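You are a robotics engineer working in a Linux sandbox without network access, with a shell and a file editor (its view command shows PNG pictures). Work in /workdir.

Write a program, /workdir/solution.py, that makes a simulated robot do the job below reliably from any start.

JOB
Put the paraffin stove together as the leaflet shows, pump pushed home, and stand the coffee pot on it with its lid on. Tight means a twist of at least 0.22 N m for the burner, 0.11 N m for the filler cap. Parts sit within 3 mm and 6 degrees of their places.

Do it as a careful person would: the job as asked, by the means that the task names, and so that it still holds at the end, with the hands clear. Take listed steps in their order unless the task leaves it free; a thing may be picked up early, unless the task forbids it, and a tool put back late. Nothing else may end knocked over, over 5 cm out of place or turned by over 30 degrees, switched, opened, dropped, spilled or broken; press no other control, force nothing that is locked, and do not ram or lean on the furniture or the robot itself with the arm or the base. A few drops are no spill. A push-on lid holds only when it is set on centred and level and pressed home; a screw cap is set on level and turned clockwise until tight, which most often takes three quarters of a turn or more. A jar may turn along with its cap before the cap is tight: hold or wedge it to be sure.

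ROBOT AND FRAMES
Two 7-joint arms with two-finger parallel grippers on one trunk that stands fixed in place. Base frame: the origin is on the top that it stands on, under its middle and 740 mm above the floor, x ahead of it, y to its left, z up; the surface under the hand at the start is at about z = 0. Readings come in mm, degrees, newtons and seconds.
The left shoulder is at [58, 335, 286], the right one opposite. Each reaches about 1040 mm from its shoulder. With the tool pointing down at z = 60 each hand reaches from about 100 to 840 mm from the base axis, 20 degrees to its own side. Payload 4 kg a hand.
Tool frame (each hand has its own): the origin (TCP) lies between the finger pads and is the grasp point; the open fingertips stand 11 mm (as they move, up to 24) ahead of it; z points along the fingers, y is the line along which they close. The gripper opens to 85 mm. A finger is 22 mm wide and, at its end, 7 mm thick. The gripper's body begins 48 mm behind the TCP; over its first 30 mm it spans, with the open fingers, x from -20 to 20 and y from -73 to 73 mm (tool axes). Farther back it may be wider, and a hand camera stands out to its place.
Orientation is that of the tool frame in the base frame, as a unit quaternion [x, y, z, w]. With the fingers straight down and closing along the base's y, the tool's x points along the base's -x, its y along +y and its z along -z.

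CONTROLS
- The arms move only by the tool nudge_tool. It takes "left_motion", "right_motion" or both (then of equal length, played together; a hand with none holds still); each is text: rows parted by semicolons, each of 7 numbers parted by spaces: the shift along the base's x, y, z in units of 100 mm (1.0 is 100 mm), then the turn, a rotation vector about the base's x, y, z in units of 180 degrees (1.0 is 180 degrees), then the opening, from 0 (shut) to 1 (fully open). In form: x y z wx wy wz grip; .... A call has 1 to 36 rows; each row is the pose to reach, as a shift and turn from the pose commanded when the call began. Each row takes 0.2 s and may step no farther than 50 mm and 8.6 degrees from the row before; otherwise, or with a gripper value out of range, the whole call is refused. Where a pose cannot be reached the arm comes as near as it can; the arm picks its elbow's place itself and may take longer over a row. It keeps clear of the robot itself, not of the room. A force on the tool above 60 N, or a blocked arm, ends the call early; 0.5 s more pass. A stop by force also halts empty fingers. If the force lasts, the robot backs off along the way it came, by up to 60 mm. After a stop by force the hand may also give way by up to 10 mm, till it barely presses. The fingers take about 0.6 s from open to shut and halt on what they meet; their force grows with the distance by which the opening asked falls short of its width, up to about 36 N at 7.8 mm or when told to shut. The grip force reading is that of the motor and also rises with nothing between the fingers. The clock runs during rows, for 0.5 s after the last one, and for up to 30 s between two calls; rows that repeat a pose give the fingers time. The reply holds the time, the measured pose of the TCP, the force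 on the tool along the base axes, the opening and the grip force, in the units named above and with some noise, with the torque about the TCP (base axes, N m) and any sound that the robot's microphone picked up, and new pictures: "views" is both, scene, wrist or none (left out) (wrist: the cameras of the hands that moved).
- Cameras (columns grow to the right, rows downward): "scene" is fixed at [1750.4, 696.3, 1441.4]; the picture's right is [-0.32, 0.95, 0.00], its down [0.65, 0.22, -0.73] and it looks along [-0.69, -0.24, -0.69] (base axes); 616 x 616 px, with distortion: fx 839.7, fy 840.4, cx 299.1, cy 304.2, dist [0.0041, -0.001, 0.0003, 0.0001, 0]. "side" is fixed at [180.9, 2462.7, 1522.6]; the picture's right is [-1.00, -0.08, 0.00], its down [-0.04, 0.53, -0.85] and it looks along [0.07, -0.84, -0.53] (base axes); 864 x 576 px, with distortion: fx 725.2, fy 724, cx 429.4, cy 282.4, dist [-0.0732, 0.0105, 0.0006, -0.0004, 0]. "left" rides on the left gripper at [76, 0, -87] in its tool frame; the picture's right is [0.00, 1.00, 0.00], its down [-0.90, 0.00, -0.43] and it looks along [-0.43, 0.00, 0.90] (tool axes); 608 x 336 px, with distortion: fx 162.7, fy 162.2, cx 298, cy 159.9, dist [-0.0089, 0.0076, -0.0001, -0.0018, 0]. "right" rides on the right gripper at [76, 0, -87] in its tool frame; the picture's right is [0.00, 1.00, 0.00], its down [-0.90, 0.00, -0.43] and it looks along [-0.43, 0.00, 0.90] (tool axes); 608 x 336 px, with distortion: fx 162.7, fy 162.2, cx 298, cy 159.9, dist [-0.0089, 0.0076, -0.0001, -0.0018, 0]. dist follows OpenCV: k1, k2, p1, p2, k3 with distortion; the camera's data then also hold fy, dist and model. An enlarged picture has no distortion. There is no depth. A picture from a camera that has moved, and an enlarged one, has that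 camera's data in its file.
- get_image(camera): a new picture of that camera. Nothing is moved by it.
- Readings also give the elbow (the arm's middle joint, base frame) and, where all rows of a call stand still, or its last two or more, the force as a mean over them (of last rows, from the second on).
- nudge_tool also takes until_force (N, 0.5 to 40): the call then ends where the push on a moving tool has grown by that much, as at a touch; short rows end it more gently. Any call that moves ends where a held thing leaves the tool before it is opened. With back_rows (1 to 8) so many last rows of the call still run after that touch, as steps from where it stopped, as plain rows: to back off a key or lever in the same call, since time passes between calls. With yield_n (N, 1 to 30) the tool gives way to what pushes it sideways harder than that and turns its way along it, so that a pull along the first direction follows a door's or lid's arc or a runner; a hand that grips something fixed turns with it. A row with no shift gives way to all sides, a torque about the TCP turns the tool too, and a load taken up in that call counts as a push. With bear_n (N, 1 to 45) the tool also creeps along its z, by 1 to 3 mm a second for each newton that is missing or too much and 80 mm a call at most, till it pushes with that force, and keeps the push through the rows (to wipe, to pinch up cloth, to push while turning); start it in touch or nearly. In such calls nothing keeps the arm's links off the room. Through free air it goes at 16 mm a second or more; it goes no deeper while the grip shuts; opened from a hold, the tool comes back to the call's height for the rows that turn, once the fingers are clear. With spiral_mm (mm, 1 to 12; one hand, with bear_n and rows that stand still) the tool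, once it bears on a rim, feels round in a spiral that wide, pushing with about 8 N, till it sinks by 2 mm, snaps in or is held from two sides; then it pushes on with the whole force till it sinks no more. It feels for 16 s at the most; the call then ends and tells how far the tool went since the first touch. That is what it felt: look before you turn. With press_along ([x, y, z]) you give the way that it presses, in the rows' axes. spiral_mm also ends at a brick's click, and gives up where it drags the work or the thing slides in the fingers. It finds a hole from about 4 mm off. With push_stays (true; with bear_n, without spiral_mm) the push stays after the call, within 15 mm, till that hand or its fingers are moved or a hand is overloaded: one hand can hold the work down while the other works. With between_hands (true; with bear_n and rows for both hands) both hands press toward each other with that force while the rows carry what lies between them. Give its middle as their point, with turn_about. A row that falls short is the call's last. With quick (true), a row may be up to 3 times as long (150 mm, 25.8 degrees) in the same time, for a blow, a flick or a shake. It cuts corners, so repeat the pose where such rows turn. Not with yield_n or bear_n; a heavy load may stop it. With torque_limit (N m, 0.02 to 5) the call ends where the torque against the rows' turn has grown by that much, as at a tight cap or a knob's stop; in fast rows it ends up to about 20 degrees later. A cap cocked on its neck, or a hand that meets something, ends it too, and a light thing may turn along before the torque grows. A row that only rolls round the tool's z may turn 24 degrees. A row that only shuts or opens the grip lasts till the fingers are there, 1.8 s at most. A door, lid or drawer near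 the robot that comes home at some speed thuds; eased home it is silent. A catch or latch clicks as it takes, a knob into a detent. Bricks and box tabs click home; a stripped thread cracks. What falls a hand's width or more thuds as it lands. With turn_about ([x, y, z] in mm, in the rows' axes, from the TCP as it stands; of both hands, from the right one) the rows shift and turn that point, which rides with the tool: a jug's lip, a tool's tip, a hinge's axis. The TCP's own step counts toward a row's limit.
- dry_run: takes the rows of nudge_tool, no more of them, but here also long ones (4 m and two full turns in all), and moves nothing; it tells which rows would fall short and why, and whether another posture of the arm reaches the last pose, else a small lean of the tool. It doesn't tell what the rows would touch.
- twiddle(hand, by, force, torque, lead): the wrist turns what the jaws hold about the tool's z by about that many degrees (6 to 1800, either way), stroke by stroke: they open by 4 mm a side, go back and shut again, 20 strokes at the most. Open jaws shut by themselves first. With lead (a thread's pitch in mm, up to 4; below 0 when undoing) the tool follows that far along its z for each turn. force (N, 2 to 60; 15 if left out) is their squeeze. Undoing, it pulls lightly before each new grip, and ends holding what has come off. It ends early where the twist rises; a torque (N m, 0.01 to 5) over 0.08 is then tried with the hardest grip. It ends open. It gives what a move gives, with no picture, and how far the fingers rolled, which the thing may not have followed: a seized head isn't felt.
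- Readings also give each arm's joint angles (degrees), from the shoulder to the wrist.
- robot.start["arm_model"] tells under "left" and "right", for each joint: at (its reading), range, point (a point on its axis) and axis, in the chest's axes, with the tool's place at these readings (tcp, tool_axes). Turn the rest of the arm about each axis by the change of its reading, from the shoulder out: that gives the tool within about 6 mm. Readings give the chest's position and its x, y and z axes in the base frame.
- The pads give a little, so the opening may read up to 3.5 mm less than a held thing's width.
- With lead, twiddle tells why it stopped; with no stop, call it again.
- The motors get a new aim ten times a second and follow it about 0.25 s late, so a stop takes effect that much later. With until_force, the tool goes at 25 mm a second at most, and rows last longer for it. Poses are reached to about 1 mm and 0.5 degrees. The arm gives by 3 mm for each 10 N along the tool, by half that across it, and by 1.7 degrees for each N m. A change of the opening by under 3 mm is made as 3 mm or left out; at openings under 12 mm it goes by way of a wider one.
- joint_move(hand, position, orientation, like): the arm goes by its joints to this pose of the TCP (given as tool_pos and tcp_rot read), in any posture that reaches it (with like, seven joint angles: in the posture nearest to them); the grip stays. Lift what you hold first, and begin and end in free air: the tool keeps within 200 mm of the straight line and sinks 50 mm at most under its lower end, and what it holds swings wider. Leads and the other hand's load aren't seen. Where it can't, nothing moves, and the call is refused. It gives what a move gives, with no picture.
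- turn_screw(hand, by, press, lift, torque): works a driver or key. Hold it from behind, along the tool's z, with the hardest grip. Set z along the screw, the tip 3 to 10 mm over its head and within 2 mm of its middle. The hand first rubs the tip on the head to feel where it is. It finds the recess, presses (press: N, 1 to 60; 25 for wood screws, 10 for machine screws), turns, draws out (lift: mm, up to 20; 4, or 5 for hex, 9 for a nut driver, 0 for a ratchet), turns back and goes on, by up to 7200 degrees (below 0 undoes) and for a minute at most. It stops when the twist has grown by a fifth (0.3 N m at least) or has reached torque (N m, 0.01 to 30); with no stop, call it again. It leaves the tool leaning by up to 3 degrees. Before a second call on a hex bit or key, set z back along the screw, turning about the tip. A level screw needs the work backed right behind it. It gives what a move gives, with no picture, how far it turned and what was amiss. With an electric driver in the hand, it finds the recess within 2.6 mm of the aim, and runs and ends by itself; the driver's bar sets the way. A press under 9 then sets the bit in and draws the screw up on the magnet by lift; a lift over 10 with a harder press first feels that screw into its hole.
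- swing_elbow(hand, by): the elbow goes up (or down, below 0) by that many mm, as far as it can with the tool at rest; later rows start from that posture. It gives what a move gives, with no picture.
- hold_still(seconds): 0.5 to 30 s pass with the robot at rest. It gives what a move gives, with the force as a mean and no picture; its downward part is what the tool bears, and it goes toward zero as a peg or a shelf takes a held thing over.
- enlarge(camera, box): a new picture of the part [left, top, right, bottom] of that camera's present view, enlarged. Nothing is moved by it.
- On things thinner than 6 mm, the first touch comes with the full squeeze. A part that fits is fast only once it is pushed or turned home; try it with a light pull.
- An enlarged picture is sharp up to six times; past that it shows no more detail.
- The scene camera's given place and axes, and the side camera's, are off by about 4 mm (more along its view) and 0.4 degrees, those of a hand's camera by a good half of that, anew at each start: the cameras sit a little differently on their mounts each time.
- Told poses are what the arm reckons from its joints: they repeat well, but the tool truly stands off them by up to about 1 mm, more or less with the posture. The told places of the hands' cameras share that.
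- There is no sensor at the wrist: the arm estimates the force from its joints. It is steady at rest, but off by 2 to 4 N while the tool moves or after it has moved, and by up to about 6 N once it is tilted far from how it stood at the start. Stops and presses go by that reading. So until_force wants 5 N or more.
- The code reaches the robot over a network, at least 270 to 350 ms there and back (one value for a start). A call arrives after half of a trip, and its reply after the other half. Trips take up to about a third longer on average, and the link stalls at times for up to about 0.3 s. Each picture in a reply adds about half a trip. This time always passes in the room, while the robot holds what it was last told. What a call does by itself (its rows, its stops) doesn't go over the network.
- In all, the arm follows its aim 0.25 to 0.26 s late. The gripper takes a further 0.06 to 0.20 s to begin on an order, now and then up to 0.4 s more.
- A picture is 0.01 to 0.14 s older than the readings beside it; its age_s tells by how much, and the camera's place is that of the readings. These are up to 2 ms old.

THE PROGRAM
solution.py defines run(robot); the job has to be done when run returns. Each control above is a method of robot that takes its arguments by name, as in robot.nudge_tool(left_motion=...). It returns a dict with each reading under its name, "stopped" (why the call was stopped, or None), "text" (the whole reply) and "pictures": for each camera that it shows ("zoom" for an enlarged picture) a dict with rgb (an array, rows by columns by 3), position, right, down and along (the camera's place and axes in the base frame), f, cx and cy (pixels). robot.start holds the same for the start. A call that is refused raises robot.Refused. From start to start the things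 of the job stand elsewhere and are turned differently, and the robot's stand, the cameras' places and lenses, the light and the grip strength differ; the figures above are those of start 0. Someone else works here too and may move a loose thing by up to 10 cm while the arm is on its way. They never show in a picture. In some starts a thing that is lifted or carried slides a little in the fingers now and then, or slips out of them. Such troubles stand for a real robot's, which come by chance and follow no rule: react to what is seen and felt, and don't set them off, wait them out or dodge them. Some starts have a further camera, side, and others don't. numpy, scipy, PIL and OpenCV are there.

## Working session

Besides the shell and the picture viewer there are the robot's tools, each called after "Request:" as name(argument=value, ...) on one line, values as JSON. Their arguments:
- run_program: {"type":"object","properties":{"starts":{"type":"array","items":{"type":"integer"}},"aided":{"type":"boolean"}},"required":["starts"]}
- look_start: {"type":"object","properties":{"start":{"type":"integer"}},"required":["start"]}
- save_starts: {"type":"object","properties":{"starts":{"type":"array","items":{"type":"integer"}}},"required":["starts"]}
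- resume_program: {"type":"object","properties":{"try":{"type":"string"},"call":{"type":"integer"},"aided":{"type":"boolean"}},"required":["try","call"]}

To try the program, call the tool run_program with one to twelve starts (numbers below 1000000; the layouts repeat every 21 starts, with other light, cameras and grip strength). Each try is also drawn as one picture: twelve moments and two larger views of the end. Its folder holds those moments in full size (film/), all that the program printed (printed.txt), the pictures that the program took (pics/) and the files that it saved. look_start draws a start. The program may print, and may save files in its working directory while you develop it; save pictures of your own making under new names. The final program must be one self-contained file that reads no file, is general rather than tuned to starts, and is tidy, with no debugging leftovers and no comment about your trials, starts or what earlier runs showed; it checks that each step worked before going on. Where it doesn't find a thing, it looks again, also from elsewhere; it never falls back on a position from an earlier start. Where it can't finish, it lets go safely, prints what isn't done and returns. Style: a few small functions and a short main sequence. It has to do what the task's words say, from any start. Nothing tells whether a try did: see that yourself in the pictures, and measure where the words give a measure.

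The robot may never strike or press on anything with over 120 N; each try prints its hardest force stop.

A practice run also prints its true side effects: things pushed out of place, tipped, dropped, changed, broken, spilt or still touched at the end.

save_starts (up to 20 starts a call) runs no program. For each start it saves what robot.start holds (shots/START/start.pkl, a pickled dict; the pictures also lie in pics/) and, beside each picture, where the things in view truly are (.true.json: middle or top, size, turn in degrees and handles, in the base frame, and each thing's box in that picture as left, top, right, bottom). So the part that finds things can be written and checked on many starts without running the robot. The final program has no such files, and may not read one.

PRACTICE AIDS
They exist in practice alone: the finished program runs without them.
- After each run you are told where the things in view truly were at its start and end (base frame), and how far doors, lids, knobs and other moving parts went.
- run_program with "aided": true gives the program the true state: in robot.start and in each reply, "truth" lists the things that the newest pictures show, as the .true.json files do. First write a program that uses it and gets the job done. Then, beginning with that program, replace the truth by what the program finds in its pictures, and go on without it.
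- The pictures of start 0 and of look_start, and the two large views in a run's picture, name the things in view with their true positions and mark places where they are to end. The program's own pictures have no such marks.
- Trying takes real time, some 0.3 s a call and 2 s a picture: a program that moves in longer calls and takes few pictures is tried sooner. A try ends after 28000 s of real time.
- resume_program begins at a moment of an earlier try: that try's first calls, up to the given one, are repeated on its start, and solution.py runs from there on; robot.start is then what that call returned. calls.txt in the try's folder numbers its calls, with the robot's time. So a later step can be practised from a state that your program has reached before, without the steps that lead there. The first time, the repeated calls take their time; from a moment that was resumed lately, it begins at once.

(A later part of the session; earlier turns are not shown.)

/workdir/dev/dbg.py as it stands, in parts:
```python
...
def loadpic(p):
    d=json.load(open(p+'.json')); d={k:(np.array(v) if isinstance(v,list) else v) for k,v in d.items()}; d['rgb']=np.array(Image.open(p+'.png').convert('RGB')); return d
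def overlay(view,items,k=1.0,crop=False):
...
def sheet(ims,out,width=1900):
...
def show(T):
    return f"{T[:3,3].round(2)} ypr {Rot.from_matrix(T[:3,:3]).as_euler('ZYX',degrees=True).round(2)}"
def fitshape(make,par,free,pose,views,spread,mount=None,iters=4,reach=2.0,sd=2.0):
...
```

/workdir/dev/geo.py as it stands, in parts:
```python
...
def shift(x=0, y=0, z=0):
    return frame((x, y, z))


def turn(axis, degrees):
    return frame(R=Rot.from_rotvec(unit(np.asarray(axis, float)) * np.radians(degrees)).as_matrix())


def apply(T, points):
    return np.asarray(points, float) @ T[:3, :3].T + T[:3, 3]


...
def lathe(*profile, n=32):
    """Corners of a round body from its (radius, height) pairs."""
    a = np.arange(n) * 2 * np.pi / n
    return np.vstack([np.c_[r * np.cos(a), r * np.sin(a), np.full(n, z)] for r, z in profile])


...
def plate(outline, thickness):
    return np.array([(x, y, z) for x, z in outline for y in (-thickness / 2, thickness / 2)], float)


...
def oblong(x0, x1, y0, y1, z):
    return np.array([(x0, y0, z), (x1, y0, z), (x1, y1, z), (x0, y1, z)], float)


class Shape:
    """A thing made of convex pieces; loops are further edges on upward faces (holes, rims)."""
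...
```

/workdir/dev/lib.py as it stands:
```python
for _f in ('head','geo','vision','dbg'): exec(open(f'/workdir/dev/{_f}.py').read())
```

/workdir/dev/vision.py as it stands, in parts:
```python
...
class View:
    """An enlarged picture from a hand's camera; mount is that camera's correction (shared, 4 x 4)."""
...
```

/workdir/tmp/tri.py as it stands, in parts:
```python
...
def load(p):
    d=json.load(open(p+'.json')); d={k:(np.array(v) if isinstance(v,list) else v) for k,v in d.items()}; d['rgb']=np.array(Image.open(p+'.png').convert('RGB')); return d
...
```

```bash
cd /workdir; cat runs/006_start1/printed.txt | head -c 5000; cat runs/006_start1/calls.txt | head -30
```

```text
DRY ['every row is in reach'] None every row is in reach
DRY ['right hand would fall short'] None right hand would fall short: row 2 (row 2: joint 4 at its end (1 is at the shoulder); short by 75.0 mm and 0.0 degrees; no clear posture reaches the last pose from here; it does with the tool turned by [-14.0, 4.0, 0.0] degrees about the base axes)
DRY ['every row is in reach'] None every row is in reach
DRY ['right hand would fall short'] None right hand would fall short: row 2, 3 (row 2: joint 4 at its end (1 is at the shoulder); short by 206.0 mm and 0.0 degrees; another posture of the arm reaches the last pose)
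DRY ['every row is in reach'] None every row is in reach
DRY ['right hand would fall short'] None right hand would fall short: row 3 (row 3: the arm would meet the robot's body; short by 113.0 mm and 0.0 degrees; no clear posture reaches the last pose from here; it does with the tool turned by [0.0, 30.0, 0.0] degrees about the base axes)
DRY ['right hand would fall short'] None right hand would fall short: row 1 (row 1: joint 4 at its end (1 is at the shoulder); short by 150.0 mm and 0.0 degrees; no clear posture reaches the last pose from here)
DRY ['every row is in reach'] None every row is in reach
DRY ['every row is in reach'] None every row is in reach
STOP stopped in row 1 (right hand): the force on the tool changed by as much as was asked; the commanded pose now lies on the row's line, as far along as the tool got
1 85.1 [ 420.4 -179.5   10.7] [-0.1, -1.5, 1.1]
time: 11.2
[ 420.4 -179.4   10.7] [-0.2, -1.5, 0.5]
[ 420.3 -179.5   13.7] [0.1, -0.1, -1.2]
STOP stopped in row 1 (right hand): the force on the tool changed by as much as was asked; the commanded pose now lies on the row's line, as far along as the tool got
0.6 51.3 [ 419.9 -179.9   20.6] [0.4, -1.7, 0.6]
time: 17.4
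[ 419.9 -179.9   20.6] [0.2, -1.7, 0.3]
[ 419.8 -180.3   23.8] [-0.6, -0.8, -0.8]
STOP stopped in row 1 (right hand): the force on the tool changed by as much as was asked; the commanded pose now lies on the row's line, as far along as the tool got
0.3 25.1 [ 419.9 -180.1   23.8] [-1.3, -1.1, 0.5]
time: 23.4
[ 419.9 -180.1   23.8] [-1.2, -1.2, 0.0]
[ 419.8 -180.2   26.9] [-0.6, -0.8, 0.5]
STOP stopped in row 1 (right hand): the force on the tool changed by as much as was asked; the commanded pose now lies on the row's line, as far along as the tool got
0 0.0 [ 420.4 -179.5   23.7] [-1.8, -2.0, 0.9]
time: 29.4
[ 420.5 -179.5   23.7] [-1.7, -2.0, 0.4]
[ 420.4 -179.6   26.8] [-0.9, -1.2, -0.2]
time: 31.8
left_tool_pos: [430.0, 456.2, 329.3]
left_tcp_rot: [0.0, 1.0, -0.001, 0.001]
left_contact_force: [-0.3, -0.1, 0.0]
left_ft_torque: [0.01, -0.05, -0.02]
left_opening: 85.1
left_finger_force: 0.0
left_joint angles: [14.7, 12.8, 42.9, 90.8, -8.9, 79.8, -150.9]
left_elbow: [156.1, 311.9, 695.1]
right_tool_pos: [420.4, -179.6, 26.8]
right_tcp_rot: [0.002, 1.0, 0.0, 0.0]
right_contact_force: [-0.9, -1.2, -0.2]
right_ft_torque: [-0.01, -0.24, 0.0]
right_opening: 0.0
right_finger_force: 18.7
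right_joint angles: [19.6, 37.5, -4.0, 117.1, 5.6, 25.5, 152.0]
right_elbow: [302.8, -249.2, 620.0]
right joints allow a turn about the tool's z of: [360.0, -80.0]
chest position: [-0.0, 0.1, 285.6]
chest axes: [[1.0, 0.0, 0.0], [0.0, 1.0, 0.0], [0.0, 0.0, 1.0]]
1 0.3 s dry_run
2 0.6 s dry_run
3 1.0 s dry_run
4 1.3 s dry_run
5 1.7 s dry_run
6 2.1 s dry_run
7 2.4 s dry_run
8 2.8 s dry_run
9 3.1 s dry_run
10 5.4 s nudge_tool
11 7.0 s nudge_tool
12 8.9 s nudge_tool
13 11.2 s nudge_tool
14 12.7 s hold_still
15 13.8 s nudge_tool
16 15.6 s nudge_tool
17 17.4 s nudge_tool
18 18.8 s hold_still
19 19.9 s nudge_tool
20 21.7 s nudge_tool
21 23.4 s nudge_tool
22 24.8 s hold_still
23 25.9 s nudge_tool
24 27.7 s nudge_tool
25 29.4 s nudge_tool
26 30.8 s hold_still
27 31.8 s nudge_tool
28 33.9 s nudge_tool
29 36.3 s nudge_tool
30 38.8 s nudge_tool
```

```bash
cd /workdir; cat > tmp/room.py <<'E'
exec(open('dev/lib.py').read())
sys.path.insert(0,'tmp')
from tri import ray,tri,onz
ims=[]
for s,cam in ((1,'scene'),(1,'side'),(22,'scene'),(22,'side')):
    c=loadpic(f'shots/{s}/pics/000_{cam}')
    im=np.ascontiguousarray(c['rgb'][:,:,::-1])
    def pr(P):
        R=np.array([c['right'],c['down'],c['along']]); K=np.array([[c['f'],0,c['cx']],[0,c['fy'],c['cy']],[0,0,1]])
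        return cv2.projectPoints(np.float64(P),cv2.Rodrigues(R)[0],-R@c['position'],K,np.float64(c['dist']))[0][:,0]
    for x in (790,850):
      for z in (0,100,200,300,400):
        p=pr([[x,y,z] for y in np.linspace(-600,1000,17)])
        if x==850 or z==0: cv2.polylines(im,[np.int32(p)],False,(255,0,0) if x==790 else (0,0,255),1)
    ims.append(im)
sheet(ims[:2],'tmp/a.png',1900)
allth=pickle.load(open('tmp/allth.pkl','rb'))
for s in range(21):
    T=allth[s]
    if 'burner peg' not in T or 'stove leaflet' not in T: continue
    a=np.radians(T['burner peg']['yaw']); R=np.array([[np.cos(a),np.sin(a)],[-np.sin(a),np.cos(a)]]); o=np.array(T['burner peg']['centre'][:2])
    f=lambda n:(R@(np.array(T[n]['centre'][:2])-o)).round().astype(int)
    print(s,T['burner peg']['yaw'],'base',(R@-o).round().astype(int),*[f'{n.split()[-1]}{f(n)}' for n in ('stove leaflet','stove tank','pot ring','copper coffee pot','burner','coffee pot lid')],T['stove leaflet']['yaw']-T['burner peg']['yaw'])
E
python3 tmp/room.py
```

```text
0 -135.0 base [545   5] leaflet[407 431] tank[143 173] ring[-266  105] pot[576 148] burner[-130   89] lid[373 197] -4.0
1 -90.0 base [ 345 -245] leaflet[386 420] tank[196 -11] ring[-163  -43] pot[657  84] burner[-221   95] lid[208 174] 1.0
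2 45.0 base [-305  205] leaflet[423 424] tank[214 -78] ring[-236   -1] pot[635 195] burner[-133  151] lid[427 167] -8.0
3 45.0 base [-205  205] leaflet[368 397] tank[163   1] ring[-241  -22] pot[631  59] burner[-100   93] lid[418 194] 5.0
4 45.0 base [-305  205] leaflet[317 426] tank[214   4] ring[-240 -110] pot[523 168] burner[-243  -66] lid[227 207] 1.0
5 -135.0 base [545 -45] leaflet[392 429] tank[161  98] ring[-268  105] pot[585 117] burner[-243  233] lid[444 191] -5.0
6 -135.0 base [545 -45] leaflet[330 445] tank[140 161] ring[-196  -25] pot[545 161] burner[119 -59] lid[394 203] -2.0
7 -90.0 base [ 245 -245] leaflet[356 439] tank[210 131] ring[-316   98] pot[583 206] burner[-173  -44] lid[387 243] 0.0
8 -90.0 base [ 445 -245] leaflet[338 444] tank[208  -1] ring[-269  162] pot[630 198] burner[-156  131] lid[395 245] -1.0
9 0.0 base [-305  105] leaflet[379 399] tank[142  72] ring[-245  -47] pot[567 196] burner[249 -75] lid[353 211] -1.0
10 -90.0 base [ 245 -245] leaflet[324 421] tank[138 164] ring[-187  -14] pot[606  66] burner[-192  -13] lid[354 132] -1.0
11 -90.0 base [ 145 -245] leaflet[390 438] tank[143  71] ring[-295  218] pot[631  66] burner[-155   51] lid[405 232] -3.0
14 -90.0 base [ 295 -195] leaflet[464 396] tank[142 104] ring[-255  155] pot[633  62] burner[-291  113] lid[407 226] 1.0
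15 -90.0 base [ 445 -245] leaflet[326 428] tank[135  88] ring[-189   -6] pot[658 180] burner[ 50 223] lid[459 221] -3.0
16 -90.0 base [ 345 -245] leaflet[382 420] tank[161  65] ring[-308   62] pot[655  38] burner[-128   84] lid[394  95] 7.0
18 45.0 base [-305  205] leaflet[391 426] tank[148 167] ring[-240  -58] pot[647  97] burner[  -3 -113] lid[438 235] 5.0
20 45.0 base [-305  205] leaflet[391 431] tank[222  74] ring[-293   -5] pot[661  90] burner[-61 -93] lid[364 252] 5.0
```

View /workdir/tmp/a.png

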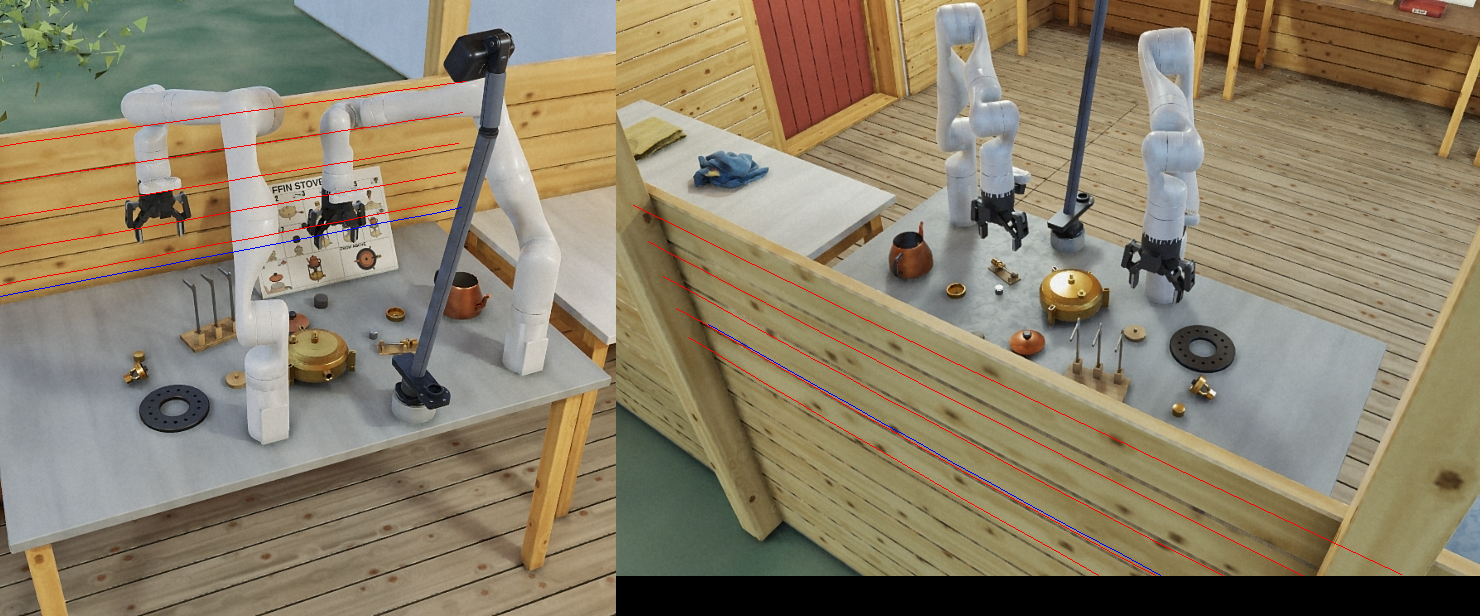

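```bash
cd /workdir; cat > tmp/room2.py <<'E'
exec(open('dev/lib.py').read())
allth=pickle.load(open('tmp/allth.pkl','rb'))
# rectify several fixed-camera views on the plane x=const (table frame) to find wall position: photo-consistency of top edge
def cams():
    for s in range(40):
        T=allth[s%21]
        if 'burner peg' not in T: continue
        P=shift(*T['burner peg']['centre'][:2])@turn(Z,T['burner peg']['yaw'])
        for cam in ('scene','side'):
            if os.path.exists(f'shots/{s}/pics/000_{cam}.png'): yield s,cam,P,loadpic(f'shots/{s}/pics/000_{cam}')
def pr(c,P):
    R=np.array([c['right'],c['down'],c['along']]); K=np.array([[c['f'],0,c['cx']],[0,c['fy'],c['cy']],[0,0,1]])
    return cv2.projectPoints(np.float64(P),cv2.Rodrigues(R)[0],-R@c['position'],K,np.float64(c['dist']))[0][:,0]
C=[x for x in cams() if apply(inv(x[2]),x[3]['position'])[1]<300]
def plane(pts,shape):
    ims=[]
    for s,cam,P,c in C:
        W=apply(P,pts); uv=pr(c,W).reshape(*shape,2); im=cv2.remap(np.float32(c['rgb']),np.float32(uv),None,cv2.INTER_LINEAR,borderValue=(np.nan,)*3)
        im[(((W-c['position'])@c['along'])<100).reshape(shape)]=np.nan; ims.append(im)
    return np.uint8(np.nan_to_num(np.nanmedian(ims,0)))[:,:,::-1].copy()
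xs=np.arange(-1000,1400,6.)
ys=np.arange(800,-500,-6.);g=np.stack(np.meshgrid(xs,ys),-1).reshape(-1,2); out=[plane(np.c_[g,0*g[:,0]],(len(ys),len(xs)))]
zs=np.arange(800,-100,-6.);g=np.stack(np.meshgrid(xs,zs),-1).reshape(-1,2)
for y in (520,550,580,610): 
    out.append(plane(np.c_[g[:,0],0*g[:,0]+y,g[:,1]],(len(zs),len(xs)))); print(y,cv2.Laplacian(out[-1][:,:,1].astype(float),-1)[40:110].std(), np.abs(np.diff(out[-1][:,20:380,0].astype(float).mean(1))).max(), zs[np.abs(np.diff(out[-1][:,20:380,0].astype(float).mean(1)))[:90].argmax()])
sheet([cv2.resize(o,None,fx=1.5,fy=1.5) for o in out[:4]],'tmp/a.png',1300)
E
python3 tmp/room2.py 2>&1 | grep -v Warn
```

```text
520 9.256250585029402 12.613888888888894 500.0
550 9.329154289108955 13.366666666666674 488.0
580 9.42785730784529 17.08888888888889 470.0
610 9.001523458361289 14.50833333333334 452.0
```

View /workdir/tmp/a.png

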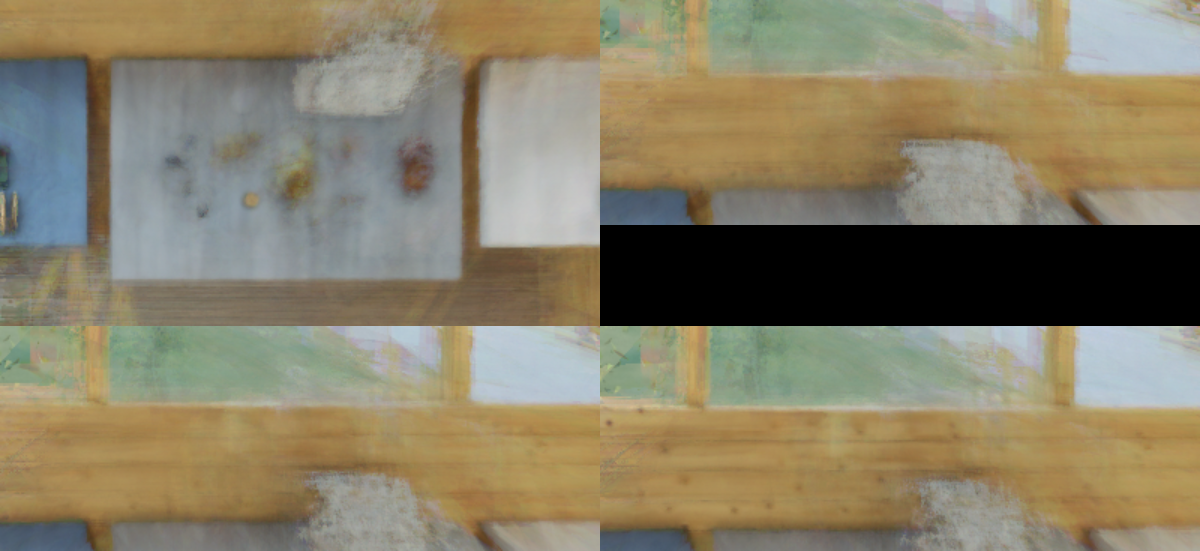

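```bash
cd /workdir
cat > dev/par.py <<'E'
import inspect
def defaults(f): return {k:v.default for k,v in inspect.signature(f).parameters.items()}
def m_tank(R=82.3,z0=18,z1=42,R2=79.5,z2=56,R3=58,z3=70,zt=77,rr=8.4,rs=4.85,fx=-23.9,fy=-45.7,rf=11,zf=78,zfs=88,s0=82.8,s1=99.2,sw=5.3,sz=58,sb=2,h0=84.5,h1=97.7,hw=3.6,tr=11.2,tz=38,tx=94,ti=9,Rb=73,zb=2,zr=90,zs=104):
    P=[lathe((Rb,zb),(R,z0),(R,z1),(R2,z2),(R3,z3),(10,zt),n=48),lathe((rr,70),(rr,zr)),lathe((rs,zr),(rs,zs-1),(rs-1,zs),n=16),
       apply(shift(fx,fy),lathe((rf,65),(rf,zf))),apply(shift(fx,fy),lathe((rs,zf),(rs,zfs-1),(rs-1,zfs),n=16)),
       apply(shift(z=tz)@turn(Y,90),lathe((tr,70),(tr,tx)))]
    L=[apply(shift(z=tz)@turn(Y,90),lathe((ti,tx+.01)))]
    for a in (60,180,300):
        P.append(apply(turn(Z,a),box(s0,s1,-sw,sw,sb,sz))); L.append(apply(turn(Z,a),oblong(h0,h1,-hw,hw,sz)))
    return Shape(P,L)
def m_cup(R=25.5,h=14,Ri=22.3,rh=5.8,zf=3): return Shape([lathe((R,0),(R,h))],[lathe((Ri,h))],step=1)
def m_small(R=11.5,h=20,c=1.2,cz=1.2): return Shape([lathe((R,0),(R,h-cz),(R-c,h))],step=1)
def m_large(R=20,h=28,c=1.5,cz=4): return Shape([lathe((R,0),(R,h-cz),(R-c,h))],step=1)
def m_filler(R=13,R2=13.5,h=16,R3=9,h2=18): return Shape([lathe((R,0),(R2,h),(R3,h2))],step=1)
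def m_peg(R=27,h=10,r=4.3,h2=23): return Shape([lathe((R,0),(R,h)),lathe((r,h),(r,h2),n=16)],step=1)
def m_ring(R=80,h=10,Ri=35,c=2): return Shape([lathe((R,0),(R,h-c),(R-c,h),n=48)],[lathe((Ri,h))])
def m_lid(R=44,z0=6,z1=8,r2=8,z2=22,rk=10.5,k0=28,k1=37,rt=8,h=41): return Shape([lathe((36,0),(R,z0),(R,z1),(r2,z2)),lathe((4.5,20),(4.5,k0),n=12),lathe((rk,k0),(rk,k1),(rt,h))],step=1)
def m_burner(n=11,nh=15,R=24,h0=33,h1=48,Ri=21,rp=6.7,hp=58,c=1.5): return Shape([lathe((n,0),(n,nh)),lathe((R,h0),(R,h1)),lathe((rp,h0+5),(rp,hp-c),(rp-c,hp),n=16)],[lathe((Ri,h1))],step=1)
def m_pump(rl=6.7,l=11,rr=2.5,g0=50,rg0=5,g1=57,rg=7,f0=67,f1=75,rf=11.5,k0=78,rk=9.7,k1=96,c=1.5):
    return Shape([apply(turn(Y,90),lathe(*p)) for p in ([(rl,0),(rl,l)],[(rr,l),(rr,k0)],[(rg0,g0),(rg,g1),(rg,f0)],[(rf,f0),(rf,f1)],[(rk-c,k0),(rk,k0+c),(rk,k1-c),(rk-c,k1)])],step=1)
def m_leg(w=5,h=164,t=4,a=-56,z1=158,z0=151,z2=147,gx=-11,gz=138,lx=-10,lt=-4):
    return Shape([plate([(-w,0),(w,0),(w,h),(-w,h)],t),plate([(a,z0),(a,z1),(0,z1),(0,z2)],t),plate([(gx,z2+1.5),(-w,gz),(0,z1),(gx,z1)],t),plate([(lx,z1),(lt,h),(0,z1)],t)])
def m_pot(Rb=55,R=60,z1=8,z2=30,Rt=42,h=92,Ri=40): return Shape([lathe((Rb,0),(R,z1),(R,z2),(Rt,h),n=48)],[lathe((Ri,h),n=48)])
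def m_stand(a=75,b=40,h=12,y0=23,sw=8.5,sd=10.5,sh=45): return Shape([box(-a,a,-b,b,0,h)]+[box(x-sw,x+sw,-y0-sd,-y0+sd,h,sh) for x in (-50,0,50)])
def m_rest(a=50,b=20,h=5): return Shape([box(-a,a,-b,b,0,h)])
E
cat > tmp/f2.py <<'E'
exec(open('dev/lib.py').read()); exec(open('dev/par.py').read())
d=pickle.load(open('tmp/close1.pkl','rb'))
M={'right':np.eye(4),'left':np.eye(4)}
V=[View(loadpic(f'runs/004_start1/pics/{k:03d}_zoom'),M['right']) for k in (15,19,23,27,31)]
p=defaults(m_tank); pose=shift(232,149,0)@turn(Z,179)
p,pose=fitshape(m_tank,p,'R z0 z1 R2 z2 Rb zb'.split(),pose,V,[5,5,0,0,0,3],M['right'],iters=5,reach=4); print(show(M['right']))
ims=[overlay(v,[(m_tank(**p),pose)],1.3,True) for v in V[1:3]]
def go(name,f,pose,spread,fix=(),mount=None,skip=(),k=1.3,reach=3):
    V=[View(x,M[x['side']]) for i,x in enumerate(d[name]) if i not in skip]; p=defaults(f); print(name,end=' ')
    p,pose=fitshape(f,p,[k for k in p if k not in fix],pose,V,spread,mount,iters=5,reach=reach)
    ims.extend(overlay(v,[(f(**p),pose)],k,True) for v in V); return pose
xy=[3,3,0,0,0,0]
go('small',m_small,shift(292,-38),xy,['h']); go('large',m_large,shift(481,29),xy,['h']); go('lid',m_lid,shift(419,137),xy,['h'])
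go('pump',m_pump,shift(219,-72,20)@turn(Z,-106)@shift(-48),[3,3,1,0,1,2],['k1'])
go('pot',m_pot,shift(329,-312)@turn(Z,16)@shift(10),[9,9,0,0,0,0],['h'],reach=9,skip=(1,))
sheet(ims,'tmp/a.png'); pickle.dump(M,open('tmp/M1.pkl','wb'))
E
python3 tmp/f2.py
```

```text
score 0.588 [231.76 149.53   0.  ] ypr [178.88  -0.     0.  ]
R=81.64(0.05) z0=19.10(0.17) z1=49.71(0.21) R2=75.69(0.15) z2=61.95(0.17) Rb=73.59(0.91) zb=2.92(1.72)
[-1.9  -2.57  3.12] ypr [-0.14  0.24 -0.14]
small score 0.629 [291.86 -37.51   0.  ] ypr [-0. -0. -0.]
R=11.02(0.10) c=0.94(0.37) cz=1.14(0.69)
large score 0.556 [480.86  29.37  -0.  ] ypr [-0. -0. -0.]
R=19.65(0.12) c=0.64(0.15) cz=6.12(1.27)
lid score 0.726 [418.28 136.74   0.  ] ypr [0. 0. 0.]
R=44.06(0.06) z0=9.55(0.19) z1=11.23(0.16) r2=8.00(2.00) z2=22.00(2.00) rk=10.97(0.10) k0=30.38(0.27) k1=38.07(0.68) rt=8.40(0.33)
pump score 0.631 [232.19 -27.17  20.39] ypr [-106.72    0.15   -0.  ]
rl=6.87(0.13) l=10.38(0.36) rr=2.41(0.07) g0=50.61(0.37) rg0=4.66(0.32) g1=56.59(0.83) rg=6.91(0.15) f0=67.01(0.28) f1=74.45(0.34) rf=11.39(0.11) k0=78.53(0.40) rk=9.81(0.11) c=1.76(0.40)
pot score 0.144 [ 333.51 -309.07   -0.  ] ypr [16. -0. -0.]
Rb=55.00(2.00) R=60.72(0.16) z1=9.59(0.56) z2=24.59(0.77) Rt=42.17(0.08) Ri=39.85(0.08)
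```

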